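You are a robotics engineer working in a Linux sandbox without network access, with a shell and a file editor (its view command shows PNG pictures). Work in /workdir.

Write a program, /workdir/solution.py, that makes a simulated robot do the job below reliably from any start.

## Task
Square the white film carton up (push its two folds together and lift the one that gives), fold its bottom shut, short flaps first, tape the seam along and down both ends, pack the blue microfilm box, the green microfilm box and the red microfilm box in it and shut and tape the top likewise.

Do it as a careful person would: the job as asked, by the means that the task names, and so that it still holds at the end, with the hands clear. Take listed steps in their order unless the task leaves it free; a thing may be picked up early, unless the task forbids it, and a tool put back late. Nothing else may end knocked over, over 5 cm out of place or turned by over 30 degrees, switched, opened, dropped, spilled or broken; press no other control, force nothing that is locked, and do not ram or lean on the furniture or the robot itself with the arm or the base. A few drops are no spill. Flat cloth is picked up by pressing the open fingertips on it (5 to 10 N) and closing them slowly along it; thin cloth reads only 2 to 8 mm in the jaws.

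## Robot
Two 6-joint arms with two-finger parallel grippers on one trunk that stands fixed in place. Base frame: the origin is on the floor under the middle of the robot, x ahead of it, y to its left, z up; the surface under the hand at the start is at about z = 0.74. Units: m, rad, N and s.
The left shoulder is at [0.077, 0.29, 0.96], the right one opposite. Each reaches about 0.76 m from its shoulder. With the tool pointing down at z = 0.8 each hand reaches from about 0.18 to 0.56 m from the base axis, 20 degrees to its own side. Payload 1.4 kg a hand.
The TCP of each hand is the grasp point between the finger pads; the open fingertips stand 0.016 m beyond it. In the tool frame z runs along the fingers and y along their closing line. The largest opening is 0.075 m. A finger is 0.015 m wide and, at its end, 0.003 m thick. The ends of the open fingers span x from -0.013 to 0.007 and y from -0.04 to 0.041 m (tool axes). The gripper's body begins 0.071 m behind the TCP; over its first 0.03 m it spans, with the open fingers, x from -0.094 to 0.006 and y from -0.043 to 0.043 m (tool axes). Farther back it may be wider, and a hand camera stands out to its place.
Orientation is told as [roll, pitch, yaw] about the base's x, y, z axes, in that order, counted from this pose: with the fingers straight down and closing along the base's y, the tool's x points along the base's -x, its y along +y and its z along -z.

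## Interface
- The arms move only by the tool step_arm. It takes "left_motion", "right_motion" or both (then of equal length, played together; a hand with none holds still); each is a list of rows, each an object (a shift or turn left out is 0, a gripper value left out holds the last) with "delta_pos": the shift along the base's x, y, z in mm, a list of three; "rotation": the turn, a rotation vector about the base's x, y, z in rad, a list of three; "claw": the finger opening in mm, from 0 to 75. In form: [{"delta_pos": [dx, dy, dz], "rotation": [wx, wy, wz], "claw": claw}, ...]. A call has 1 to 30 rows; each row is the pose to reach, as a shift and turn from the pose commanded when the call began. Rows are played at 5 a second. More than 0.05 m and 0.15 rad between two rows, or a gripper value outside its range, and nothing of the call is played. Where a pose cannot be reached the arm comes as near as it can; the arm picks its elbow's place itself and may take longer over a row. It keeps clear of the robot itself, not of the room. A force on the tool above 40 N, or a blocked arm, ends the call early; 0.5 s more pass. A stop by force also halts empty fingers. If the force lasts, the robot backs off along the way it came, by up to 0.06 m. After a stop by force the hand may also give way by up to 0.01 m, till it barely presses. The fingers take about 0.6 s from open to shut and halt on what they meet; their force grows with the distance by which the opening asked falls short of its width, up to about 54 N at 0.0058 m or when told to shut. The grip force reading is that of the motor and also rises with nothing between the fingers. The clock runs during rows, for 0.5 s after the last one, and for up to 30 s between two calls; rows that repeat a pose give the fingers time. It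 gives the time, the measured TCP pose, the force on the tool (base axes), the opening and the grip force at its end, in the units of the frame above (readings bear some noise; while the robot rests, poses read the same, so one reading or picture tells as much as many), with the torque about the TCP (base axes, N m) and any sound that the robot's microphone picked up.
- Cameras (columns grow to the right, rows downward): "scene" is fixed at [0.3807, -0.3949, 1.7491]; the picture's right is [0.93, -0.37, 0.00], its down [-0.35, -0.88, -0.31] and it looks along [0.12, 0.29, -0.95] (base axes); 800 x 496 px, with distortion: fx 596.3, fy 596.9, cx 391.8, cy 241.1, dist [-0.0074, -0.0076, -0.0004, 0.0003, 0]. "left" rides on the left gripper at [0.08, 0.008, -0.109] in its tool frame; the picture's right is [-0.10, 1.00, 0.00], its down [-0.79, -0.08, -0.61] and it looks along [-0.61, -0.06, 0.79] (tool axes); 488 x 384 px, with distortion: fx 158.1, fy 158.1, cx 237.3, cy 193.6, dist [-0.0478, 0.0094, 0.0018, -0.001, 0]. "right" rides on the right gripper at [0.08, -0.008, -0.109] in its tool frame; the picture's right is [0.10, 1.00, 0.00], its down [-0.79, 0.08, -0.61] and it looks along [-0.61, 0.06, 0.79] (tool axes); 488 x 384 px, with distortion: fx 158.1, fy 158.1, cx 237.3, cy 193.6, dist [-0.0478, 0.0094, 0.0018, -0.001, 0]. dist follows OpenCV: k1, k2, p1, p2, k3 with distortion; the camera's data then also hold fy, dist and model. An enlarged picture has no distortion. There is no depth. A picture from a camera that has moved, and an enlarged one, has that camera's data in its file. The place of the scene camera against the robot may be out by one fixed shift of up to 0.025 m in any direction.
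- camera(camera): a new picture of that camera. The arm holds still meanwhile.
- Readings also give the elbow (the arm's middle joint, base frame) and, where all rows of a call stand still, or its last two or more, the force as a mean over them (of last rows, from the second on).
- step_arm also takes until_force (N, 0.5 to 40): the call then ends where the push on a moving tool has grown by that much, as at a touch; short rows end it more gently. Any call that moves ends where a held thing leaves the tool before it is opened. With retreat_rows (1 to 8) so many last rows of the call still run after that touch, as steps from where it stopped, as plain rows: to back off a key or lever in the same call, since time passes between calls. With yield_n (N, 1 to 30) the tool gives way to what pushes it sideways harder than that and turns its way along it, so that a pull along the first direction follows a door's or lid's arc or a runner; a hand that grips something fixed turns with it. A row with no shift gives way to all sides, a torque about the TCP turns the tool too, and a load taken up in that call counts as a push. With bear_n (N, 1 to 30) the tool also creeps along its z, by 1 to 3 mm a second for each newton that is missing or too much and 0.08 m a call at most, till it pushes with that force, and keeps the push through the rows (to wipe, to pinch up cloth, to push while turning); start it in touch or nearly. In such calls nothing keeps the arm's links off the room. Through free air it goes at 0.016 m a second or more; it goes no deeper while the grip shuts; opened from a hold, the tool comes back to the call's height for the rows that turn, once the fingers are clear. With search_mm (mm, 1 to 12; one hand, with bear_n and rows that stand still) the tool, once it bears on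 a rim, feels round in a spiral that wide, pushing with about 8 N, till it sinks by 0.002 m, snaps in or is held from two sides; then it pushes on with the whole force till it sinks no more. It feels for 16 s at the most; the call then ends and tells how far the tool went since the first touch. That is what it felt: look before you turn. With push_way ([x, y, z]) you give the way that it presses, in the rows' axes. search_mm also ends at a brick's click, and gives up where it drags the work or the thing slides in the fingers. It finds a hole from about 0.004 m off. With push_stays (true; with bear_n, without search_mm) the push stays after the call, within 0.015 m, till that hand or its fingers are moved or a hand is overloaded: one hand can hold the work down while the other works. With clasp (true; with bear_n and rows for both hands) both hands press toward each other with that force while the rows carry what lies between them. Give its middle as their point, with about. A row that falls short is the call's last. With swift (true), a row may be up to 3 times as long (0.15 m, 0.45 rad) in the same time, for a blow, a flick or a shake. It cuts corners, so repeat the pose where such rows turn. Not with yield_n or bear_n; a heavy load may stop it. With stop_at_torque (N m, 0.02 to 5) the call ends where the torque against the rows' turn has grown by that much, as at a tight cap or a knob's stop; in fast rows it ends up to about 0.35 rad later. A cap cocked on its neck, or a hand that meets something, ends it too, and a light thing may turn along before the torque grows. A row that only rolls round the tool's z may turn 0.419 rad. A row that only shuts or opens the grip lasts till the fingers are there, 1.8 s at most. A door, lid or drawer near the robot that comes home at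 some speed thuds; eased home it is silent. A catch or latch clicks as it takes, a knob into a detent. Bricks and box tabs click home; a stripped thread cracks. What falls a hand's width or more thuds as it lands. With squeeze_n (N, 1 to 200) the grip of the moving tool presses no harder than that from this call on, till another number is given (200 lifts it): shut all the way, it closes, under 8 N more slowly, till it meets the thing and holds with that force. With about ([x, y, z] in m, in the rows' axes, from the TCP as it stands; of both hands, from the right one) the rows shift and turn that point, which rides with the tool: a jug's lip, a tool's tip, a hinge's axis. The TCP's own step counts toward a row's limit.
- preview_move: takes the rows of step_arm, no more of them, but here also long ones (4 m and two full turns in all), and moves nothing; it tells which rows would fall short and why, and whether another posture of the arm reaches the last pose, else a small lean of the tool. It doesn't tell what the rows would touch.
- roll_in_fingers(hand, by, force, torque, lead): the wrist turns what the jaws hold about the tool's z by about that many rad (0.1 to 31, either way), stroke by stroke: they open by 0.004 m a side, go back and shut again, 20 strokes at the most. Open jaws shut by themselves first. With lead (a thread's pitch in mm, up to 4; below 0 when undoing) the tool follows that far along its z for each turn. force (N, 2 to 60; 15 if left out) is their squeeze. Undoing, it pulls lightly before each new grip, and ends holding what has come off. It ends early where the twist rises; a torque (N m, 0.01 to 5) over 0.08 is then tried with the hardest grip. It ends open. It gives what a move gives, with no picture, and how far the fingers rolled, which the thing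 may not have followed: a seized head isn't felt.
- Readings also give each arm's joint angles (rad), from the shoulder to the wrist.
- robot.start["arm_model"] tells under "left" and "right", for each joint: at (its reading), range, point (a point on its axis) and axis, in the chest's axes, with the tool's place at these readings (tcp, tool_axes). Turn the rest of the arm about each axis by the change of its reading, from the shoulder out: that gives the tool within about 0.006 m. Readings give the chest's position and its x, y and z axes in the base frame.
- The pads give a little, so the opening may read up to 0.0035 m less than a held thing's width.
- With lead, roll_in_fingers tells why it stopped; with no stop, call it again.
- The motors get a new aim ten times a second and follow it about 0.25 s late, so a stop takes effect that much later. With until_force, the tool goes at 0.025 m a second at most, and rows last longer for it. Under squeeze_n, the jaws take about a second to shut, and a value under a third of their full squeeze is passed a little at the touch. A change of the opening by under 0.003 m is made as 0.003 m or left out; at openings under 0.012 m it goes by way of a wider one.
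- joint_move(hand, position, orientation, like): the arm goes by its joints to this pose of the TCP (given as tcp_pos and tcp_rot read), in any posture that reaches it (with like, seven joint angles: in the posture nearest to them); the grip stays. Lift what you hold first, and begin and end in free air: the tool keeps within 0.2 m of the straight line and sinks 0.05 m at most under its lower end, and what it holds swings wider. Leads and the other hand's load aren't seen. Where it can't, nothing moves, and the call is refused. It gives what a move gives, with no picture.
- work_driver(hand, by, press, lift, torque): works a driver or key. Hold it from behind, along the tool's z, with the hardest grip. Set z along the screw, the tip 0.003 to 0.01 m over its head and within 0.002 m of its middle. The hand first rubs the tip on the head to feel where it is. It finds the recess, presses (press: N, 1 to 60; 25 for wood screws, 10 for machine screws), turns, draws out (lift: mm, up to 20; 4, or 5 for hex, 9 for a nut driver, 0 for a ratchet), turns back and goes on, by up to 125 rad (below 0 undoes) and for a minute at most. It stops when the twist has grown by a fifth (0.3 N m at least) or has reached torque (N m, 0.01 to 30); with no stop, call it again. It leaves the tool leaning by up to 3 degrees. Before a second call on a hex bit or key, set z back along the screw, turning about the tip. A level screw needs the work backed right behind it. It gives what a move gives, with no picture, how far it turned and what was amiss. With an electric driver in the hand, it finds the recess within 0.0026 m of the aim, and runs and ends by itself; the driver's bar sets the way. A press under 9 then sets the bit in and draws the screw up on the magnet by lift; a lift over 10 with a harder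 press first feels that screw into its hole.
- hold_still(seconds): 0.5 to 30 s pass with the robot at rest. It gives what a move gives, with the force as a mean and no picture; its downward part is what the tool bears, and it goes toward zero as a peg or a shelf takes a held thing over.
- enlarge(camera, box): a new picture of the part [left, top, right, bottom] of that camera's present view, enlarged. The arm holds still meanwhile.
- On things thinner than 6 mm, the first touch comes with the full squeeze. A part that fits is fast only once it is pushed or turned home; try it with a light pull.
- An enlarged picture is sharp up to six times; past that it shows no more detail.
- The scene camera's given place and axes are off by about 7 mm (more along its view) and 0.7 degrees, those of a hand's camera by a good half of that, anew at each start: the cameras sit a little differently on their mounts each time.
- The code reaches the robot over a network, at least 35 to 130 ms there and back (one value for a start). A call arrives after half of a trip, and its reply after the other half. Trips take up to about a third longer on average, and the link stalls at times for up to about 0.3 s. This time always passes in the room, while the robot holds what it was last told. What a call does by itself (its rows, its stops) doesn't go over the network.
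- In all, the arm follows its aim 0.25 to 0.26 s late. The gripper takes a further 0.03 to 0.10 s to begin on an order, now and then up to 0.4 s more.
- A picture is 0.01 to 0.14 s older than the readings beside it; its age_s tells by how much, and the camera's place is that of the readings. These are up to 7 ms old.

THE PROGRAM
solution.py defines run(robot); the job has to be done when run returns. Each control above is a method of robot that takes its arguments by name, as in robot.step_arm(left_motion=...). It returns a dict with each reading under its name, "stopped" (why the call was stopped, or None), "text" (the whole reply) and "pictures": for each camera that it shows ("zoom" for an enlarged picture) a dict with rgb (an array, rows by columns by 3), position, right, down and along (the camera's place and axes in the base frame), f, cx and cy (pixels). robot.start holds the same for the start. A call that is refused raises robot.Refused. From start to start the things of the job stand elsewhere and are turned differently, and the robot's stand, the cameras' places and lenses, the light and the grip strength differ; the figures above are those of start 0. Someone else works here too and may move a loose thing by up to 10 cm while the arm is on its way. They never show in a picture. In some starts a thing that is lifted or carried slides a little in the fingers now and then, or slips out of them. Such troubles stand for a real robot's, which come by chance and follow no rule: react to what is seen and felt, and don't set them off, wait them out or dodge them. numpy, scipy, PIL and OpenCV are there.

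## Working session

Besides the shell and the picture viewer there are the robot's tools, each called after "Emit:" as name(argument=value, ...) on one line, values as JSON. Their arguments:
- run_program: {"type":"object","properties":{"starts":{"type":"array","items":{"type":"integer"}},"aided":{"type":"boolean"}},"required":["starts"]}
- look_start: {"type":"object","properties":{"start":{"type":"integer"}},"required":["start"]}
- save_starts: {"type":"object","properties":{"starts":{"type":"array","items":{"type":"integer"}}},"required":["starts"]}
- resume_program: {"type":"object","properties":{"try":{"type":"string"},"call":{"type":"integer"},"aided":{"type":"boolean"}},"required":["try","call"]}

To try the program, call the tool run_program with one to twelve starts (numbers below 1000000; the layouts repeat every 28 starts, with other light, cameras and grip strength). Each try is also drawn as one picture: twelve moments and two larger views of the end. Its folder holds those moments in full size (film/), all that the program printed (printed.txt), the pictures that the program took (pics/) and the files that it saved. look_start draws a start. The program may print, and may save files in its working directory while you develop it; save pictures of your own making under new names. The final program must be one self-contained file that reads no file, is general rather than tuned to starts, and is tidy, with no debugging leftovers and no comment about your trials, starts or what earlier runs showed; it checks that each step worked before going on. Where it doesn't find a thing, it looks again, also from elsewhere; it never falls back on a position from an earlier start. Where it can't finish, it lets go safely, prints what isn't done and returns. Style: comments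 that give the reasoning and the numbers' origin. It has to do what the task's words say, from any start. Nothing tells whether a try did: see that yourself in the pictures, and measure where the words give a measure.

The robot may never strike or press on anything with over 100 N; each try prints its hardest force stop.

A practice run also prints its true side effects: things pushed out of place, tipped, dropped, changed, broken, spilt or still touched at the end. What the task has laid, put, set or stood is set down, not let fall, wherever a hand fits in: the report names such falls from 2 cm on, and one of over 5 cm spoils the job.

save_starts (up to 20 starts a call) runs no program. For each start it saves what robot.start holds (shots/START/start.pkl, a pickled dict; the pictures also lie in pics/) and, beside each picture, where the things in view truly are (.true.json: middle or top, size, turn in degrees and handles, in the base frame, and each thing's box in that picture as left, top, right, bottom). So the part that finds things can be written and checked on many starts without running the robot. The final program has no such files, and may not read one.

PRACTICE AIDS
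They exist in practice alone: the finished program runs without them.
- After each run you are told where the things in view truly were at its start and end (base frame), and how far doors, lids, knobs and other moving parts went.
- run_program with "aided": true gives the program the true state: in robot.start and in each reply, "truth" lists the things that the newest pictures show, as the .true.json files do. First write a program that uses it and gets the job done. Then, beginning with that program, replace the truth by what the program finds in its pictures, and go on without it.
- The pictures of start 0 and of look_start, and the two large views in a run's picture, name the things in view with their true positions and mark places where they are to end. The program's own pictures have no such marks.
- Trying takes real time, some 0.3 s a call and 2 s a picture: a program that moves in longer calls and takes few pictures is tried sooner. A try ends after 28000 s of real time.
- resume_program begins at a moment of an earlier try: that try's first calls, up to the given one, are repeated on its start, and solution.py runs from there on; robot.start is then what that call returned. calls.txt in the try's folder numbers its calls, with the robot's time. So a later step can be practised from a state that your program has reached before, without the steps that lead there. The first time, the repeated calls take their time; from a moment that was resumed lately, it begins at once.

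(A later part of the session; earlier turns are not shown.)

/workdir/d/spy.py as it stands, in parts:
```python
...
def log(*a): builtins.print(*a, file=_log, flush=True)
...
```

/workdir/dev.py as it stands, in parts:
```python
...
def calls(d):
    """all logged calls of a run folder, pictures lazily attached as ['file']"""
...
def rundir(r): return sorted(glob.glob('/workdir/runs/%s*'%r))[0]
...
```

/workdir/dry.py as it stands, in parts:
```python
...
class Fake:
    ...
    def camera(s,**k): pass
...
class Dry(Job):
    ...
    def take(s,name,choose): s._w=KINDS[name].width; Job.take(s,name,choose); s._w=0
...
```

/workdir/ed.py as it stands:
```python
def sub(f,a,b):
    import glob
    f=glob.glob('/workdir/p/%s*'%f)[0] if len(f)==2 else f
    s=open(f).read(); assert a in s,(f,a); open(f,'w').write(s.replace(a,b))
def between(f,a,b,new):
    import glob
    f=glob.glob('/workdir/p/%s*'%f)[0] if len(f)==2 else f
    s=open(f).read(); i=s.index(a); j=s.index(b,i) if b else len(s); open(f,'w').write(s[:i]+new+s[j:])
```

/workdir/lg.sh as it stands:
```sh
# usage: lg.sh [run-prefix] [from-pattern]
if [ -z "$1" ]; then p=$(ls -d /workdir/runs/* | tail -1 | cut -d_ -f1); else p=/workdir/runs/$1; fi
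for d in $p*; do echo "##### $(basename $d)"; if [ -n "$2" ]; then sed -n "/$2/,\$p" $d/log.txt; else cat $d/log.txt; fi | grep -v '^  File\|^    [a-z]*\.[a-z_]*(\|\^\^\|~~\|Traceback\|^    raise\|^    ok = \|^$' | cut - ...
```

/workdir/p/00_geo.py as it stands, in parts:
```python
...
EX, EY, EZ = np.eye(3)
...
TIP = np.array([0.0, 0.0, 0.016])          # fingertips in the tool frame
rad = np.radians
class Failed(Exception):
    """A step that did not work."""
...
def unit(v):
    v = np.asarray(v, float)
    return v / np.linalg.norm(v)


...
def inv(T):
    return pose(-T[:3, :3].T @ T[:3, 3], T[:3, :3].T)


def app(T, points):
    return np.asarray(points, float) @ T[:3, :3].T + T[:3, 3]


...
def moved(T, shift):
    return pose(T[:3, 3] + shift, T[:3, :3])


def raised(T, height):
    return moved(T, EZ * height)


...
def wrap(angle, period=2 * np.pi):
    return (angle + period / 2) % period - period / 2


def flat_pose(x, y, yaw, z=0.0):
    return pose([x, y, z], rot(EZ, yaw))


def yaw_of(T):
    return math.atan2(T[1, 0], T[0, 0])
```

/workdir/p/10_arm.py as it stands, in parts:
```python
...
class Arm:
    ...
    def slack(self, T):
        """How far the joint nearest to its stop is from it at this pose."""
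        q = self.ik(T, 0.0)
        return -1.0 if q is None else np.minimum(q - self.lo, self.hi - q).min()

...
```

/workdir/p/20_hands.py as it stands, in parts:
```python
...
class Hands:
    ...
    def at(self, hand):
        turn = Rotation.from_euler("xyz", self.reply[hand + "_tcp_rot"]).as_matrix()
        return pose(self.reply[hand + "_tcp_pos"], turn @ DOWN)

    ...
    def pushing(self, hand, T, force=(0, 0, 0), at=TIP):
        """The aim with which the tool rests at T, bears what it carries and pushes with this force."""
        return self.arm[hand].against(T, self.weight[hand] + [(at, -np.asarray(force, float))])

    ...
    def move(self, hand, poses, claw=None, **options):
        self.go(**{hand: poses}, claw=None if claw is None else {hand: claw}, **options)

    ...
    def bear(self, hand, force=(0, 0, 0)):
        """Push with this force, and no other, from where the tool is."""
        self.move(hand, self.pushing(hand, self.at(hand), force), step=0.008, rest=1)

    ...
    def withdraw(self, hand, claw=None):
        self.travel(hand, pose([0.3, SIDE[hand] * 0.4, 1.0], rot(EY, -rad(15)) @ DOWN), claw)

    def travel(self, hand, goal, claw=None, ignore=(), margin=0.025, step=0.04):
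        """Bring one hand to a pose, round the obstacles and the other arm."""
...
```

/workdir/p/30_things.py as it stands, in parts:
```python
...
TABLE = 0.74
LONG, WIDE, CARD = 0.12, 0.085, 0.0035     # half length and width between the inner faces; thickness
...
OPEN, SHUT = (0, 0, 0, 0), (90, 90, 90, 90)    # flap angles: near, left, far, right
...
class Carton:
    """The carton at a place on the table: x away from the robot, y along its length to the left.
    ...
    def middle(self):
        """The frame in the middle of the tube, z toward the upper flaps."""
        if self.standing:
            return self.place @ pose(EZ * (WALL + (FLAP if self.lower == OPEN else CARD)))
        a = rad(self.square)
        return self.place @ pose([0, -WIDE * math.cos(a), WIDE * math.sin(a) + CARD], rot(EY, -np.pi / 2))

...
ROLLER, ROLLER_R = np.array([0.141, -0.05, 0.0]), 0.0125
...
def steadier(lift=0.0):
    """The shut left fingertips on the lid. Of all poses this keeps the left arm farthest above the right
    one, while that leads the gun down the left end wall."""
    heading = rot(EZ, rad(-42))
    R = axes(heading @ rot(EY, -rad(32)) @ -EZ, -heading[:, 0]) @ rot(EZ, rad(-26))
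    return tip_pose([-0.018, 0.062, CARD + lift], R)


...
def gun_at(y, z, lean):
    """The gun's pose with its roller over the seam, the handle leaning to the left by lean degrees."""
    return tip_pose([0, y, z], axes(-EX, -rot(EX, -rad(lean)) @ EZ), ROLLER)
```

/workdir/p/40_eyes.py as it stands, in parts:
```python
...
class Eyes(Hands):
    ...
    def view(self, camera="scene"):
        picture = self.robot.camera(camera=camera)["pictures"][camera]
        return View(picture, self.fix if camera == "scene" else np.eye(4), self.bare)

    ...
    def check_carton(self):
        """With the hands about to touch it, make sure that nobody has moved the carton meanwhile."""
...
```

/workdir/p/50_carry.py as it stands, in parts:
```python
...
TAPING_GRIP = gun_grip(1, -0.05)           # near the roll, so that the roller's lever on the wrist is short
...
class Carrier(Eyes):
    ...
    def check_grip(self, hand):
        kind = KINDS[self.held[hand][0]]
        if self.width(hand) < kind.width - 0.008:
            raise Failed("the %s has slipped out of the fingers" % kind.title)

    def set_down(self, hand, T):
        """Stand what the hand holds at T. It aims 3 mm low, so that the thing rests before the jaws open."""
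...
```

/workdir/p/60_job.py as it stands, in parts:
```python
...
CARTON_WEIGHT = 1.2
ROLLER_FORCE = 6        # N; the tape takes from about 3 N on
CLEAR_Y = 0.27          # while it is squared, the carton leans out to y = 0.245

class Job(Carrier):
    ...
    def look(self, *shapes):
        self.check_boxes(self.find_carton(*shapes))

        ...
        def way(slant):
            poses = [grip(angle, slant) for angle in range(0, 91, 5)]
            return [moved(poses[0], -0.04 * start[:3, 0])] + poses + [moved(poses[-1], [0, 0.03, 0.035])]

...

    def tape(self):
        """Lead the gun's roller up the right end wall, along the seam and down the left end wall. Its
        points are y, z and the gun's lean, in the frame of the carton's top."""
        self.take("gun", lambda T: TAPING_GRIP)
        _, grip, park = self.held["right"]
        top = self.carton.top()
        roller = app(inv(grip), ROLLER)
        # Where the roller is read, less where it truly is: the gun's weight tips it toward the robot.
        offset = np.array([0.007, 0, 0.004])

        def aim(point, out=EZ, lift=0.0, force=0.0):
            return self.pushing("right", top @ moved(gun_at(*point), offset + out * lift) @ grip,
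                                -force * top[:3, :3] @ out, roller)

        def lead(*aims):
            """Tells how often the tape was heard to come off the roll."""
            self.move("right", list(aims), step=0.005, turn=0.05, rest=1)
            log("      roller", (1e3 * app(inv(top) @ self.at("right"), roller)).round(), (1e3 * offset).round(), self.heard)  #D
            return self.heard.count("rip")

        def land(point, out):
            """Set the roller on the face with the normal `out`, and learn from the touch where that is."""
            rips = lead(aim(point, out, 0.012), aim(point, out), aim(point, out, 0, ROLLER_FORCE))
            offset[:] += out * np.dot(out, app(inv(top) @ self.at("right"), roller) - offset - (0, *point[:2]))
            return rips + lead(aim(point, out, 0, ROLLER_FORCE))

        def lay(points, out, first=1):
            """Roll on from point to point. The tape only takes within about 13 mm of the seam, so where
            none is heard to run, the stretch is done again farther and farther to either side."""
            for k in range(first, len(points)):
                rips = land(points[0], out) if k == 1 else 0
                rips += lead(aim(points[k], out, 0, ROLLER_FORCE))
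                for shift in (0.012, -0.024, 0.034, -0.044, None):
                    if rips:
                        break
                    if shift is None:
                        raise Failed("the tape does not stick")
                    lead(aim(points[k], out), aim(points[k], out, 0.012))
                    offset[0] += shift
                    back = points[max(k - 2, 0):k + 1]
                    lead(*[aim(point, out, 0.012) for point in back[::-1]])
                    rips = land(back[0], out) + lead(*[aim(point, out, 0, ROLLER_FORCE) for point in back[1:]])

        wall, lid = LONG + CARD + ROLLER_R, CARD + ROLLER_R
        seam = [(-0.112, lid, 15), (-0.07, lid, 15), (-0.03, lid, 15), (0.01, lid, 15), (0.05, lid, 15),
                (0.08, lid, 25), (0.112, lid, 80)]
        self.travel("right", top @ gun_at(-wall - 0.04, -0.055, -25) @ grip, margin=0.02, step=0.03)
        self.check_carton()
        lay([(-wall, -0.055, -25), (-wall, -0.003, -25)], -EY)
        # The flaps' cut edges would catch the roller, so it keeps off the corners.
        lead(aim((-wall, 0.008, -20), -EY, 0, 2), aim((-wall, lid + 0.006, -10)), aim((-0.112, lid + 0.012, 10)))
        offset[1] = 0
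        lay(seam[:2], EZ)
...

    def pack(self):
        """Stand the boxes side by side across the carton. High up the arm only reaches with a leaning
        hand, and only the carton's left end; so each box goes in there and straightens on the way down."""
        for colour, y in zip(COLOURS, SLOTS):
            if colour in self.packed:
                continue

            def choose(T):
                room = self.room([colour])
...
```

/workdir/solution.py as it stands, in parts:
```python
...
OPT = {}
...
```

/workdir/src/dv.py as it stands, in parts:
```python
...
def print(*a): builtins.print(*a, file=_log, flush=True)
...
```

```bash
cd /workdir; ls runs/080*/pics | head -40; cat ov.py tr.py; grep -n "tape" start0/pics/000_scene.json | head -5; python3 - <<'E'
exec(open('dev.py').read())
C=calls(rundir('080'))
T=C[-1]['truth']
for n,t in T.items(): print(n,{k:v for k,v in t.items() if k not in('name','box')})
E
```

```text
204_right.json
204_right.png
210_scene.json
210_scene.png
218_scene.json
218_scene.png
220_scene.json
220_scene.png
230_scene.json
230_scene.png
239_scene.json
239_scene.png
247_scene.json
247_scene.png
256_scene.json
256_scene.png
275_scene.json
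275_scene.png
281_scene.json
281_scene.png
296_scene.json
296_scene.png
302_scene.json
302_scene.png
308_scene.json
308_scene.png
309_left.json
309_left.png
318_scene.json
318_scene.png
320_left.json
320_left.png
323_right.json
323_right.png
324_scene.json
324_scene.png
# ov.py run tag [cols] [w] [idx...] : the pictures of a step; env O=1 draws the believed carton
exec(open('dev.py').read())
a=sys.argv[1:]; P=pics(a[0],a[1]); idx=[int(x) for x in a[4:]] or range(len(P))
print([(i,os.path.basename(c['file'])[:-4]) for i,c in enumerate(P)])
ims=[overlay(P[i]) if os.environ.get('O') else loadpic(P[i]['file'])['rgb'] for i in idx]
if os.environ.get('B'):
    l,t,r,b=map(int,os.environ['B'].split(',')); ims=[im[t:b,l:r] if im.shape[1]==800 else im for im in ims]
mont(ims,'a.jpg',int(a[2]) if a[2:] else 2,int(a[3]) if a[3:] else 700,[os.path.basename(P[i]['file'])[:-4] for i in idx])
# tr.py run tag : calls of a step with tip positions and carton truth
exec(open('dev.py').read())
for c in calls(rundir(sys.argv[1])):
    if sys.argv[2] in c['tag']:
        r=c['reply']; T={t['name'].replace('white film ',''):t for t in r['truth']}
        o='%.1f %s'%(r['time_s'],c['name'][:4])
        if c['name']!='camera': o+=' L%s R%s F %s %s'%(*[app(tool(r,h),TIP) for h in HANDS],r['left_ft_force'],r['right_ft_force'])
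        else: o+=' '+' '.join('%s %s y%.0f t%.0f'%(n[7:] or 'C',t['centre'],t['yaw'],t['tilt']) for n,t in T.items() if n in('carton','carton left wall','carton right wall') and 'yaw' in t)+''.join(' %s=%.0f'%(n.split()[1][:2]+n.split()[2][0],t['now']) for n,t in T.items() if 'now' in t and abs(t['now'])>2.5)
        print(o)
carton {'centre': [0.341, 0.032, 0.884], 'size': [0.24, 0.116, 0.004], 'yaw': -93.0, 'tilt': 90, 'foot_top_z': [0.826, 0.942]}
green microfilm box {'centre': [0.48, 0.351, 0.789], 'size': [0.098, 0.04, 0.098], 'yaw': -90.0, 'tilt': 0, 'foot_top_z': [0.74, 0.838]}
red microfilm box {'centre': [0.401, 0.347, 0.789], 'size': [0.098, 0.04, 0.098], 'yaw': 90.0, 'tilt': 0, 'foot_top_z': [0.74, 0.838]}
carton left bottom flap {'centre': [0.432, 0.106, 0.938], 'handles': [[0.457, 0.07, 0.938]], 'moves': 'turns', 'axis': [1.0, -0.06, 0.0], 'pivot': [0.434, 0.149, 0.938], 'now': 90.0, 'shut_open': [90.0, 0.0]}
carton front bottom flap {'centre': [0.384, 0.03, 0.942], 'handles': [[0.421, 0.067, 0.942]], 'moves': 'turns', 'axis': [0.05, 1.0, 0.0], 'pivot': [0.341, 0.032, 0.942], 'now': 90.2, 'shut_open': [90.0, 0.0]}
carton back bottom flap {'centre': [0.471, 0.025, 0.942], 'handles': [[0.434, -0.012, 0.942]], 'moves': 'turns', 'axis': [-0.05, -1.0, 0.0], 'pivot': [0.514, 0.023, 0.942], 'now': 90.3, 'shut_open': [90.0, 0.0]}
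carton back wall {'centre': [0.514, 0.023, 0.884], 'moves': 'turns', 'axis': [0.0, 0.0, 1.0], 'pivot': [0.506, -0.097, 0.884], 'now': 90.0, 'shut_open': [90.0, 0.0]}
carton right bottom flap {'centre': [0.423, -0.051, 0.938], 'handles': [[0.398, -0.015, 0.938]], 'moves': 'turns', 'axis': [-1.0, 0.06, 0.0], 'pivot': [0.421, -0.094, 0.938], 'now': 90.0, 'shut_open': [90.0, 0.0]}
carton front top flap {'centre': [0.342, 0.032, 0.783], 'handles': [[0.343, 0.032, 0.748]], 'moves': 'turns', 'axis': [-0.05, -1.0, 0.0], 'pivot': [0.341, 0.032, 0.826], 'now': 1.6, 'shut_open': [90.0, 0.0]}
carton back top flap {'centre': [0.515, 0.023, 0.783], 'handles': [[0.516, 0.023, 0.748]], 'moves': 'turns', 'axis': [0.05, 1.0, 0.0], 'pivot': [0.514, 0.023, 0.826], 'now': -1.2, 'shut_open': [90.0, 0.0]}
carton right wall {'centre': [0.421, -0.094, 0.884], 'moves': 'turns', 'axis': [0.0, 0.0, 1.0], 'pivot': [0.336, -0.088, 0.884], 'now': 90.0, 'shut_open': [90.0, 0.0]}
carton right top flap {'centre': [0.421, -0.094, 0.787], 'handles': [[0.421, -0.094, 0.752]], 'moves': 'turns', 'axis': [1.0, -0.06, 0.0], 'pivot': [0.421, -0.094, 0.83], 'now': -0.0, 'shut_open': [90.0, 0.0]}
leaflet {'centre': [0.762, 0.055, 0.873], 'size': [0.42, 0.193, 0.265], 'yaw': -89.0, 'tilt': 0, 'foot_top_z': [0.74, 1.005]}
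red tape gun {'centre': [0.369, -0.654, 0.769], 'size': [0.307, 0.125, 0.058], 'yaw': 38.0, 'tilt': 0, 'foot_top_z': [0.74, 0.798], 'handles': [[0.307, -0.725, 0.769]]}
blue microfilm box {'centre': [0.301, 0.35, 0.789], 'size': [0.098, 0.04, 0.098], 'yaw': -90.0, 'tilt': 0, 'foot_top_z': [0.74, 0.838]}
carton inside {'top': [0.427, 0.027, 0.936], 'size': [0.228, 0.158], 'yaw': -93.0}
carton left wall {'centre': [0.434, 0.149, 0.884], 'moves': 'turns', 'axis': [0.0, 0.0, 1.0], 'pivot': [0.519, 0.143, 0.884], 'now': 90.0, 'shut_open': [90.0, 0.0]}
carton left top flap {'centre': [0.434, 0.149, 0.787], 'handles': [[0.434, 0.149, 0.752]], 'moves': 'turns', 'axis': [-1.0, 0.06, 0.0], 'pivot': [0.434, 0.149, 0.83], 'now': 0.0, 'shut_open': [90.0, 0.0]}
```

View /workdir/runs/080_start3/film.png

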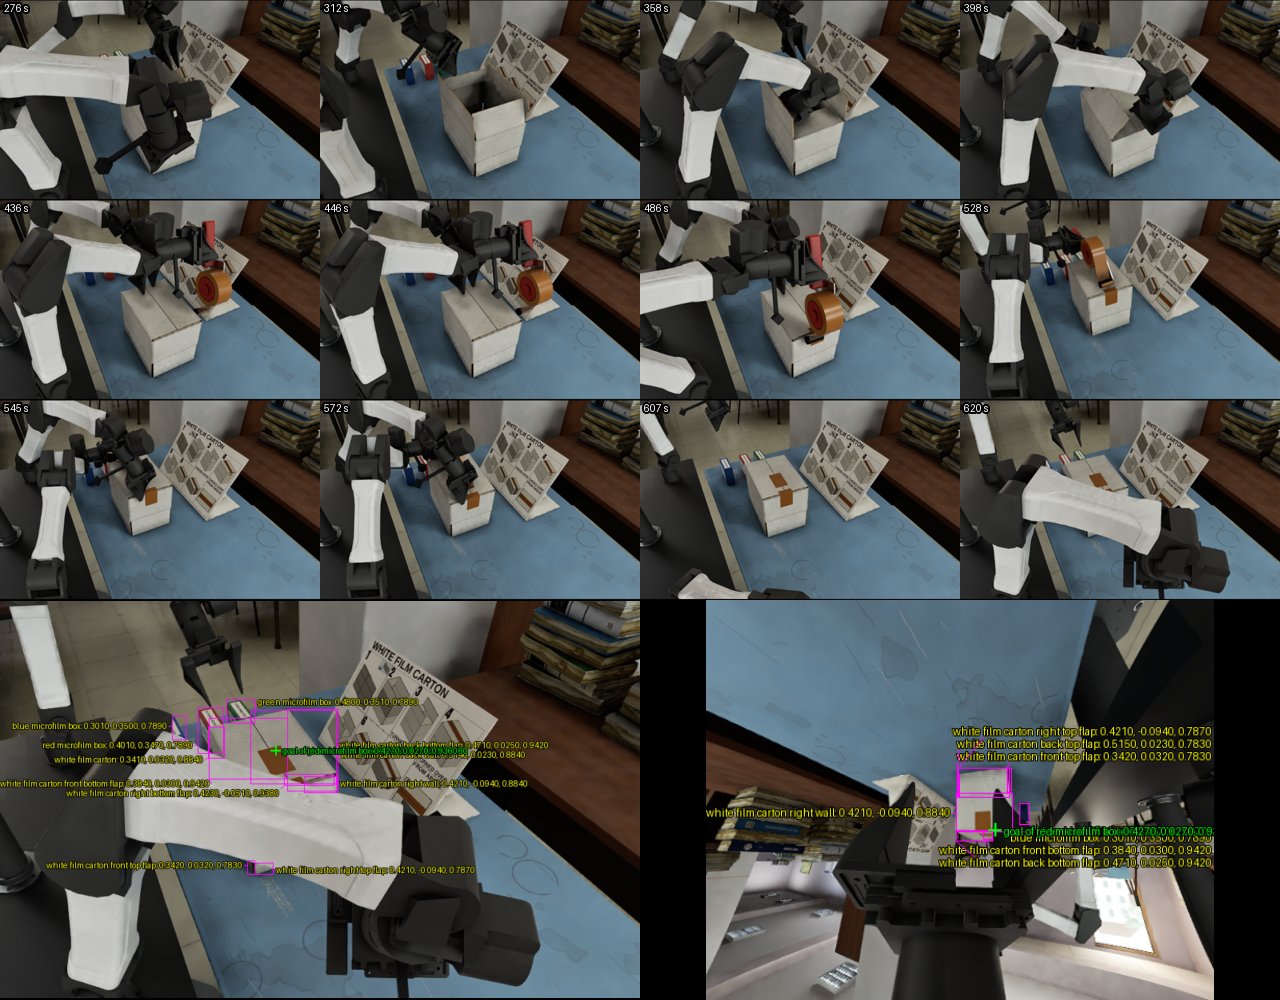

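```bash
cd /workdir && cat > /tmp/a.py <<'E'
exec(open('dev.py').read())
for X in (0.43,0.478):
  for low in (OPEN,SHUT):
    top=Carton(flat_pose(X,-0.16,rad(3),TABLE),True,lower=low,upper=SHUT).top()
    print(X,low)
    for y in (-0.11,0,0.05,0.08,0.11):
        print('  ',y,[round(np.degrees(A['right'].slack(top@gun_at(y,0.016,l)@TAPING_GRIP))) for l in (0,15,30,45,60,75,88)])
    print('  far wall',[round(np.degrees(A['right'].slack(top@moved(gun_at(y,-0.012,l),EX*0.15)@TAPING_GRIP))) for y,l in ((-0.05,15),(0.03,15),(0.08,30),(0.08,60),(0.08,88))])
    print('  r wall',[round(np.degrees(A['right'].slack(top@gun_at(-0.136,z,-25)@TAPING_GRIP))) for z in (-0.08,-0.04,0)],'l wall',[round(np.degrees(A['right'].slack(top@gun_at(0.136,z,95)@TAPING_GRIP))) for z in (-0.08,-0.04,0)])
E
python3 /tmp/a.py
```

```text
0.43 (0, 0, 0, 0)
   -0.11 [43, 43, 42, 40, 38, 31, 18]
   0 [45, 49, 44, 38, 33, 31, 28]
   0.05 [48, 46, 38, 33, 29, 27, 26]
   0.08 [51, 42, 35, 30, 27, 26, 25]
   0.11 [46, 38, 32, 28, 26, 24, 23]
  far wall [61, 62, 50, 42, 30]
  r wall [26, 31, 38] l wall [22, 22, 22]
0.43 (90, 90, 90, 90)
   -0.11 [26, 26, 27, 27, 22, 9, -57]
   0 [28, 34, 39, 37, 29, 21, 14]
   0.05 [32, 40, 38, 33, 29, 27, 22]
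   0.08 [35, 42, 35, 30, 27, 26, 25]
   0.11 [39, 38, 32, 28, 26, 24, 23]
  far wall [43, 45, 48, 42, 30]
  r wall [6, 20, 26] l wall [22, 22, 22]
0.478 (0, 0, 0, 0)
   -0.11 [49, 50, 49, 48, 46, 33, 22]
   0 [51, 56, 50, 44, 39, 36, 30]
   0.05 [55, 52, 44, 39, 35, 33, 30]
   0.08 [56, 48, 41, 36, 33, 31, 30]
   0.11 [52, 44, 38, 34, 31, 29, 28]
  far wall [64, 65, 53, 45, 30]
  r wall [34, 40, 46] l wall [23, 23, 23]
0.478 (90, 90, 90, 90)
   -0.11 [34, 34, 35, 35, 25, 13, 4]
   0 [36, 41, 44, 38, 32, 25, 18]
   0.05 [40, 47, 44, 39, 35, 31, 26]
   0.08 [43, 48, 41, 36, 33, 31, 30]
   0.11 [47, 44, 38, 34, 31, 29, 28]
  far wall [47, 49, 53, 45, 28]
  r wall [11, 22, 33] l wall [23, 23, 23]
```

```bash
cd /workdir && cat > p/55_tape.py <<'E'


# ---------------------------------------------------------------- taping

ROLLER_FORCE = 6                           # N; the tape takes from about 3 N on
IN_HAND = app(inv(TAPING_GRIP), ROLLER)
# The tape is heard to come off the roll once every 20 mm: that makes 3 times for a tail and 12 for the seam.
TAIL, SEAM = 3, 12


class Taper:
    """Leads the gun's roller over the shut carton. Points are y, z and the gun's lean, in the frame of the
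    carton's top; `out` is the normal of a face. At the end of its long lever the roller is up to 15 mm
    from where it is read, so each face is felt for first."""

    def __init__(self, hands, top):
        self.hands, self.top = hands, top
        self.offset = np.array([0.004, 0, 0.004])      # where the roller is read, less where it truly is
        self.rips = 0

    def tool(self, point, shift=0.0):
        return self.top @ moved(gun_at(*point), self.offset + shift) @ TAPING_GRIP

    def aim(self, point, out=EZ, lift=0.0, force=0.0):
        return self.hands.pushing("right", self.tool(point, out * lift), -force * self.top[:3, :3] @ out, IN_HAND)

    def height(self, point, out):
        """How far the roller stands off the face, as that is thought to lie."""
        return np.dot(out, app(inv(self.top) @ self.hands.at("right"), IN_HAND) - self.offset - (0, *point[:2]))

    def lead(self, *aims):
        self.hands.move("right", list(aims), step=0.005, turn=0.05, rest=1)
        self.hands.check_grip("right")
        self.rips += self.hands.heard.count("rip")
        log("      roller", (1e3 * (app(inv(self.top) @ self.hands.at("right"), IN_HAND) - self.offset)).round(), (1e3 * self.offset).round(), self.hands.heard, self.rips, dev_roller(self) if self.hands.heard else "")  #D

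    def feel(self, point, out, size=0.0):
        """Come down on a face, `size` beyond the point, till the roller stays behind its aim. In free air
        it trails by 4 mm at most."""
        for lift in size + np.arange(0.012, -0.026, -0.005):
            self.lead(self.aim(point, out, lift))
            if self.height(point, out) > lift + 0.007:
                self.offset += out * (self.height(point, out) - size)
                log("    felt", dev_roller(self))  #D
                return
        raise Failed("the roller does not meet the carton")

    def lay(self, points, out, length, landed=False):
        """Roll through the points till the tape has come off so many times in all. It only takes within
        13 mm of the seam, so a stretch that falls short is done again, to one side and then the other."""
        for shift in (0.012, -0.024, 0.034, -0.044, 0.022):
            if not landed:
                self.feel(points[0], out)
            for point in points:
                self.lead(self.aim(point, out, 0, ROLLER_FORCE))
                over_edge = self.height(point, out) < -0.005
                if over_edge:
                    break
                self.offset += out * self.height(point, out)
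                if self.rips >= length:
                    return point
            self.offset += -0.008 * (np.sign(point[0]) * EY if out[2] else EZ) if over_edge else shift * EX
            self.lead(self.aim(point, out, 0.012), self.aim(points[0], out, 0.012))
            landed = False
        raise Failed("the tape does not stick")
E
python3 - <<'E'
import sys; sys.path.insert(0,'/workdir')
from ed import *
sub('60',"ROLLER_FORCE = 6        # N; the tape takes from about 3 N on\n","")
between('60','    def tape(self):','    def pack(self):','''    def tape(self):
        """Lead the gun's roller up the right end wall, along the seam and down the left end wall."""
        self.take("gun", lambda T: TAPING_GRIP)
        park, top = self.held["right"][2], self.carton.top()
        gun = Taper(self, top)
        wall, lid, side = LONG + CARD + ROLLER_R, CARD + ROLLER_R, WIDE + CARD + 0.027
        # The seam is found from the far wall, with the side of the gun's head, 27 mm from its middle.
        point = (-0.05, -0.012, 15)
        self.travel("right", gun.tool(point, EX * (side + 0.03)), margin=0.02, step=0.03)
        self.check_carton()
        gun.feel(point, EX, side)
        gun.lead(gun.aim(point, EX, side + 0.025))
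        self.travel("right", gun.tool((-wall - 0.035, -0.07, -20)), margin=0.02, step=0.03)
        _, z, _ = gun.lay([(-wall, z, -20) for z in np.arange(-0.07, 0.006, 0.005)], -EY, TAIL)
        # The flaps' cut edges would catch the roller, so it is lifted round the corners. It comes down
        # well inside them, and rolls back only as far as it must.
        gun.lead(gun.aim((-wall, z, -20), -EY, 0.004), gun.aim((-wall - 0.004, lid + 0.01, -10)),
                 gun.aim((-0.096, lid + 0.014, 15)))
        gun.lay([(y, lid, 15) for y in (-0.096, -0.099, -0.102, -0.105, -0.108, -0.111, -0.092)], EZ, TAIL + 2)
        # The tape now holds the flaps, and the left hand gets out of the way.
        self.bear("left")
        self.move("left", raised(self.aim["left"], 0.04), step=0.01)
        self.withdraw("left", 0.0)
        y, _, _ = gun.lay([(y, lid, 15) for y in (-0.09, -0.06, -0.03, 0, 0.03, 0.06, *np.arange(0.088, 0.118, 0.004))],
                          EZ, TAIL + SEAM, landed=True)
        gun.lead(gun.aim((y, lid, 15)), gun.aim((y, lid, 15), EZ, 0.012), gun.aim((0.098, lid, 88), EZ, 0.02))
        gun.feel((0.098, lid, 88), EZ)
        # The carton would slide away from the roller on its end wall, so the left hand comes back on the lid.
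        self.travel("left", top @ steadier(0.025), margin=0.015)
        self.move("left", [top @ steadier(), self.pushing("left", top @ steadier(), -10 * EZ)], step=0.006, rest=1)
        log("    steadier", app(inv(top) @ self.at("left"), TIP))  #D
        self.bear("left", -14 * EZ)
        gun.lead(gun.aim((0.098, lid + 0.01, 88)), gun.aim((wall + 0.014, lid + 0.006, 90)), gun.aim((wall + 0.014, -0.012, 95)))
        gun.lay([(wall, z, 95) for z in np.arange(-0.012, -0.075, -0.01)], EY, 2 * TAIL + SEAM)
        # Tipped back, the gun brings its blade to the tape, which parts as the gun is drawn away.
        gun.lead(gun.aim((wall, -0.062, 95), EY, 0, ROLLER_FORCE), gun.aim((wall + 0.004, -0.062, 68), EY, 0, 4))
        gun.lead(gun.aim((wall + 0.035, -0.058, 70)), gun.aim((wall + 0.065, -0.045, 72)))
        self.view()  #D
        self.bear("left")
        self.move("left", top @ steadier(0.025), step=0.01)
        self.withdraw("left")
        self.set_down("right", park)
        self.look()

''')
E
cat >> d/spy.py <<'E'
def dev_roller(g):
    r = g.hands.robot
    if not OPT.get('true'): return ''
    r.camera(camera='scene'); T = r.truth; t = T['red tape gun']; I = T['carton inside']
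    C = flat_pose(*I['top'][:2], wrap(rad(I['yaw'] + 90), np.pi), g.top[2, 3])
    G = g.hands.at('right') @ inv(TAPING_GRIP)
    x = unit(app(inv(G), t['centre']) - app(inv(G), t['handles'][0])); h = unit([0.0905, 0.017, 0])
    R = cv2.Rodrigues(np.cross(h, x))[0]
    return 'TRUE %s carton %s %.0f' % ((1e3 * app(inv(C), t['centre'] + G[:3, :3] @ R @ ROLLER)).round(), (1e3 * (inv(g.top) @ C)[:2, 3]).round(), np.degrees(yaw_of(inv(g.top) @ C)))
E
python3 - <<'E'
exec(open('/workdir/dev.py').read())
t=calls(rundir('080'))[-1]['truth']['red tape gun']
print(app(inv(flat_pose(*t['centre'][:2],rad(t['yaw']),t['centre'][2])),t['handles'][0]))
E
RES="079 8" OPT="{'true':1,'until':9}" python3 mk.py
```

```text
[-0.093 -0.018  0.   ]
resume 079_start3 call 160 taping the bottom 419.3 419.3
```

Emit:
resume_program(try="079_start3", call=160, aided=true)

```text
start 3: the program ran to its end; ended at 622 s after 143 calls; force stops 0; side effects: film tape gun is still touched; picture: runs/081_start3/film.png
truly, at the start (base frame, m): white film carton middle [0.366, -0.088, 0.742], turned -58.0 degrees; blue microfilm box middle [0.314, 0.274, 0.789], turned -16.0 degrees; white film carton inside top [0.322, -0.115, 0.828], turned -58.0 degrees; green microfilm box middle [0.409, 0.144, 0.789], turned -93.0 degrees; red microfilm box middle [0.557, 0.227, 0.789], turned 4.0 degrees; white film carton left bottom flap middle [0.265, -0.11, 0.749], turned to 0.0 degrees (shut 90.0, open 0.0); white film carton left wall middle [0.347, -0.058, 0.749], turned to 2.0 degrees (shut 90.0, open 0.0); white film carton front bottom flap middle [0.281, -0.142, 0.742], turned to 0.0 degrees (shut 90.0, open 0.0); white film carton left top flap middle [0.429,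 -0.006, 0.749], turned to 0.0 degrees (shut 90.0, open 0.0); white film carton front top flap middle [0.452, -0.033, 0.742], turned to 0.0 degrees (shut 90.0, open 0.0); white film carton back bottom flap middle [0.372, -0.285, 0.752], turned to 0.0 degrees (shut 90.0, open 0.0); white film carton back wall middle [0.457, -0.231, 0.752], turned to 178.0 degrees (shut 90.0, open 0.0); white film carton right bottom flap middle [0.394, -0.313, 0.745], turned to -0.0 degrees (shut 90.0, open 0.0); white film carton back top flap middle [0.543, -0.177, 0.752], turned to 0.0 degrees (shut 90.0, open 0.0)
truly, at the end (base frame, m): white film carton middle [0.345, -0.168, 0.884], turned -89.0 degrees; blue microfilm box middle [0.301, 0.35, 0.789], turned -90.0 degrees; white film carton inside top [0.432, -0.167, 0.936], turned -89.0 degrees; green microfilm box middle [0.48, 0.351, 0.789], turned -90.0 degrees; red microfilm box middle [0.401, 0.347, 0.789], turned 90.0 degrees; red tape gun middle [0.427, 0.079, 0.997], turned -87.0 degrees; white film carton left wall middle [0.43, -0.046, 0.884], turned to 89.6 degrees (shut 90.0, open 0.0); white film carton left bottom flap middle [0.431, -0.089, 0.938], turned to 89.9 degrees (shut 90.0, open 0.0); white film carton left top flap middle [0.43, -0.046, 0.787], turned to 0.0 degrees (shut 90.0, open 0.0); white film carton back bottom flap middle [0.475, -0.168, 0.942], turned to 90.2 degrees (shut 90.0, open 0.0); white film carton front bottom flap middle [0.388, -0.168, 0.942], turned to 90.2 degrees (shut 90.0, open 0.0); white film carton back wall middle [0.518, -0.167, 0.884], turned to 90.4 degrees (shut 90.0, open 0.0); leaflet middle [0.762, 0.055, 0.873], turned -89.0 degrees; white film carton front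 top flap middle [0.345, -0.168, 0.783], turned to 0.7 degrees (shut 90.0, open 0.0); white film carton right bottom flap middle [0.433, -0.246, 0.938], turned to 89.9 degrees (shut 90.0, open 0.0); white film carton right wall middle [0.433, -0.29, 0.884], turned to 89.6 degrees (shut 90.0, open 0.0)
truly, parts that move: white film carton left bottom flap turns from 90 (shut) to 0 (open) degrees: 0 at the start, 0 to 102.1 on the way, 89.9 at the end; white film carton left wall turns from 90 (shut) to 0 (open) degrees: 2 at the start, 2 to 131.5 on the way, 89.6 at the end; white film carton front bottom flap turns from 90 (shut) to 0 (open) degrees: 0 at the start, -2.5 to 90.3 on the way, 90.2 at the end; white film carton left top flap turns from 90 (shut) to 0 (open) degrees: 0 at the start, 0 to 0 on the way, 0 at the end; white film carton front top flap turns from 90 (shut) to 0 (open) degrees: 0 at the start, -2.9 to 4.7 on the way, 0.7 at the end; white film carton back bottom flap turns from 90 (shut) to 0 (open) degrees: 0 at the start, -10.1 to 90.3 on the way, 90.2 at the end; white film carton back wall turns from 90 (shut) to 0 (open) degrees: 178 at the start, 48.5 to 178 on the way, 90.4 at the end; white film carton right bottom flap turns from 90 (shut) to 0 (open) degrees: -0 at the start, -0 to 110.8 on the way, 89.9 at the end
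FAIL 8 taping the bottom <run_path>.Failed: the roller does not meet the carton
```

```bash
cd /workdir && sh lg.sh | grep -v heard | cut -c1-200
```

```text
##### 081_start3
== 8 taping the bottom t=419 cpu=0
    take gun [ 0.36  -0.66   0.611] [ 0.36  -0.671  0.615]
    width 0.0218
    check 0.0 0.0 0
      roller [127. -48. -12.] [4. 0. 4.]  0 
      roller [125. -47. -10.] [4. 0. 4.]  0 
      roller [122. -46.  -8.] [4. 0. 4.]  0 
      roller [118. -46.  -8.] [4. 0. 4.]  0 
      roller [114. -45.  -7.] [4. 0. 4.]  0 
      roller [110. -45.  -7.] [4. 0. 4.]  0 
    felt TRUE [116. -68. -14.] carton [7. 8.] 1
      roller [138. -49. -12.] [-1.  0.  4.]  0 
      roller [  -0. -147.  -70.] [-1.  0.  4.]  0 
      roller [  -1. -141.  -71.] [-1.  0.  4.]  0 
      roller [  -0. -137.  -71.] [-1.  0.  4.]  0 
      roller [  -1. -132.  -71.] [-1.  0.  4.]  0 
      roller [  -1. -128.  -69.] [-1.  0.  4.]  0 
      roller [  -1. -125.  -71.] [-1.  0.  4.]  0 
      roller [   1. -125.  -73.] [-1.  0.  4.]  0 
      roller [   2. -124.  -73.] [-1.  0.  4.]  0 
    felt TRUE [   3. -139.  -85.] carton [8. 8.] 1
      roller [  -3. -134.  -72.] [-1. 12.  4.]  0 
      roller [  -3. -136.  -69.] [-1. 14.  4.]  0 
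      roller [  -3. -136.  -63.] [-1. 15.  4.]  0 
      roller [  -3. -136.  -59.] [-1. 15.  4.]  0 
      roller [  -3. -136.  -54.] [-1. 15.  4.]  0 
      roller [  -3. -136.  -48.] [-1. 15.  4.]  0 
      roller [  -2. -136.  -44.] [-1. 16.  4.]  0 
      roller [  -2. -136.  -39.] [-1. 16.  4.] rip 1 TRUE [  -0. -137.  -51.] carton [8. 8.] 1
      roller [  -2. -136.  -33.] [-1. 16.  4.]  1 
      roller [  -2. -136.  -29.] [-1. 16.  4.]  1 
      roller [  -2. -136.  -23.] [-1. 16.  4.] rip 2 TRUE [  -0. -137.  -36.] carton [8. 8.] 1
      roller [  -3. -136.  -19.] [-1. 16.  4.]  2 
      roller [  -3. -136.  -14.] [-1. 16.  4.]  2 
      roller [  -3. -136.   -8.] [-1. 16.  4.]  2 
      roller [  -3. -136.   -4.] [-1. 16.  4.]  2 
      roller [  -2. -136.    2.] [-1. 16.  4.] rip 3 TRUE [  -2. -137.  -11.] carton [8. 8.] 1
      roller [ -1. -94.  26.] [-1. 16.  4.]  3 
      roller [ -0. -94.  25.] [-1. 16.  4.]  3 
      roller [  0. -93.  22.] [-1. 16.  4.]  3 
      roller [  5. -93.  22.] [-1. 16.  4.]  3 
      roller [  8. -94.  22.] [-1. 16.  4.]  3 
    felt TRUE [  6. -96.  16.] carton [8. 8.] 1
      roller [ -0. -96.  14.] [-1. 16. 10.] rip 4 TRUE [  -1. -100.   16.] carton [8. 8.] 1
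      roller [  1. -98.  16.] [-1. 16.  8.]  4 
      roller [   0. -100.   16.] [-1. 16.  8.]  4 
      roller [   2. -103.   16.] [-1. 16.  8.]  4 
      roller [   2. -106.   16.] [-1. 16.  8.]  4 
      roller [   2. -108.   16.] [-1. 16.  9.]  4 
      roller [ -2. -95.  15.] [-1. 16.  9.]  4 
      roller [ -1. -94.  28.] [11. 16.  8.] rip 5 TRUE [  9. -99.  25.] carton [8. 8.] 1
      roller [ -1. -94.  28.] [11. 16.  8.]  5 
      roller [ -2. -94.  23.] [11. 16.  8.]  5 
      roller [ -2. -94.  18.] [11. 16.  8.]  5 
      roller [  2. -94.  18.] [11. 16.  8.]  5 
      roller [  7. -93.  18.] [11. 16.  8.]  5 
    felt TRUE [ 15. -96.  16.] carton [8. 8.] 1
      roller [ -1. -94.  15.] [11. 16. 10.]  5 
      roller [ -0. -92.  16.] [11. 16.  8.]  5 
      roller [ -3. -64.  15.] [11. 16.  8.] rip 6 TRUE [  9. -74.  15.] carton [8. 8.] 1
      roller [ -1. -35.  16.] [11. 16.  7.] rip 7 TRUE [ 10. -43.  15.] carton [8. 8.] 1
      roller [-2. -7. 15.] [11. 16.  7.] rip 8 TRUE [ 11. -18.  16.] carton [8. 8.] 1
      roller [-1. 22. 16.] [11. 16.  6.] rip 9 TRUE [13. 12. 16.] carton [8. 8.] 1
      roller [-3. 52. 16.] [11. 16.  5.] rip 10 TRUE [12. 40. 16.] carton [8. 8.] 1
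      roller [-2. 80. 15.] [11. 16.  5.] rip 11 TRUE [11. 69. 16.] carton [8. 8.] 1
      roller [-1. 84. 16.] [11. 16.  4.]  11 
      roller [-0. 87. 16.] [11. 16.  4.]  11 
      roller [-1. 90. 16.] [11. 16.  5.]  11 
      roller [-1. 95. 16.] [11. 16.  4.] rip 12 TRUE [14. 82. 16.] carton [8. 8.] 1
      roller [-1. 98. 16.] [11. 16.  4.]  12 
      roller [ -0. 102.  16.] [11. 16.  4.]  12 
      roller [ -0. 107.  16.] [11. 16.  4.]  12 
      roller [ -0. -88.  28.] [23. 16.  4.] snap 12 TRUE [ 22. -92.  22.] carton [8. 8.] 1
      roller [ -0. -88.  28.] [23. 16.  4.]  12 
      roller [ -2. -90.  22.] [23. 16.  4.]  12 
      roller [  1. -87.  22.] [23. 16.  4.]  12 
      roller [  7. -87.  22.] [23. 16.  4.]  12 
    felt TRUE [ 29. -90.  16.] carton [8. 8.] 1
      roller [  0. -88.  15.] [23. 16. 10.]  12 
      roller [ -0. -64.  15.] [23. 16.  9.]  12 
      roller [ -1. -35.  15.] [23. 16.  8.]  12 
      roller [-2. -7. 15.] [23. 16.  7.]  12 
      roller [-0. 23. 15.] [23. 16.  6.]  12 
      roller [-1. 53. 16.] [23. 16.  6.]  12 
      roller [-1. 80. 16.] [23. 16.  5.]  12 
      roller [-1. 84. 16.] [23. 16.  5.]  12 
      roller [-1. 87. 16.] [23. 16.  5.]  12 
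      roller [-0. 92. 16.] [23. 16.  5.]  12 
      roller [-1. 96. 16.] [23. 16.  5.]  12 
      roller [  0. 101.  16.] [23. 16.  5.]  12 
      roller [  0. 105.  16.] [23. 16.  5.]  12 
      roller [  0. 108.  16.] [23. 16.  5.]  12 
      roller [ -1. -89.  26.] [-1. 16.  5.]  12 
      roller [ -1. -89.  26.] [-1. 16.  5.]  12 
      roller [ -1. -89.  21.] [-1. 16.  5.]  12 
      roller [  3. -87.  21.] [-1. 16.  5.]  12 
      roller [  6. -87.  21.] [-1. 16.  5.]  12 
    felt TRUE [  5. -93.  16.] carton [8. 8.] 1
      roller [ -1. -88.  15.] [-1. 16. 10.] rip 13 TRUE [ -3. -93.  16.] carton [8. 8.] 1
      roller [ -3. -62.  15.] [-1. 16.  9.] rip 14 TRUE [ -6. -69.  15.] carton [8. 8.] 1
      roller [ -2. -37.  15.] [-1. 16.  7.] rip 15 TRUE [ -3. -47.  15.] carton [8. 8.] 1
      roller [ 2. 98. 35.] [-1. 16.  6.] snap 15 TRUE [  5. 102.  52.] carton [8. 8.] 1
      roller [ 2. 98. 27.] [-1. 16.  6.]  15 
      roller [ 2. 98. 22.] [-1. 16.  6.]  15 
      roller [ 1. 98. 17.] [-1. 16.  6.]  15 
      roller [ 2. 98. 13.] [-1. 16.  6.]  15 
      roller [ 1. 98.  7.] [-1. 16.  6.]  15 
      roller [ 1. 97.  2.] [-1. 16.  6.]  15 
      roller [ 1. 98. -3.] [-1. 16.  6.]  15 
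      roller [ 1. 97. -3.] [-1. 16.  6.]  15 
<run_path>.Failed: the roller does not meet the carton
    C [0.345, -0.168, 0.884] yaw -89.0 tilt 90 bab=90 frb=90 leb=90 lew=90 rib=90 | b [0.301, 0.35, 0.789] -90 | g [0.48, 0.351, 0.789] -90 | r [0.401, 0.347, 0.789] 90 | G [0.427, 0.079, 0.997] -87 T
```

```bash
cd /workdir && B=330,120,560,380 python3 ov.py 081 taping 6 260 && grep -n heard runs/081*/log.txt | tr '\n' ' '; grep -c . runs/081*/calls.txt
```

```text
[(0, '201_right'), (1, '207_scene'), (2, '214_scene'), (3, '225_scene'), (4, '234_scene'), (5, '238_scene'), (6, '244_scene'), (7, '251_scene'), (8, '253_scene'), (9, '261_scene'), (10, '267_scene'), (11, '274_scene'), (12, '276_scene'), (13, '278_scene'), (14, '280_scene'), (15, '282_scene'), (16, '284_scene'), (17, '289_scene'), (18, '295_scene'), (19, '300_scene'), (20, '322_scene'), (21, '324_scene'), (22, '326_scene'), (23, '328_scene'), (24, '332_scene'), (25, '341_scene'), (26, '342_left'), (27, '343_right')]
29:      470.8 heard: rip 33:      474.4 heard: rip 39:      480.4 heard: rip 47:      495.4 heard: rip 55:      504.6 heard: rip 65:      521.6 heard: rip 67:      523.6 heard: rip 69:      525.7 heard: rip 71:      527.8 heard: rip 73:      529.8 heard: rip 75:      531.9 heard: rip 80:      535.9 heard: rip 85:      545.5 heard: snap 112:      591.5 heard: rip 114:      593.6 heard: rip 116:      595.7 heard: rip 118:      608.9 heard: snap 303
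```

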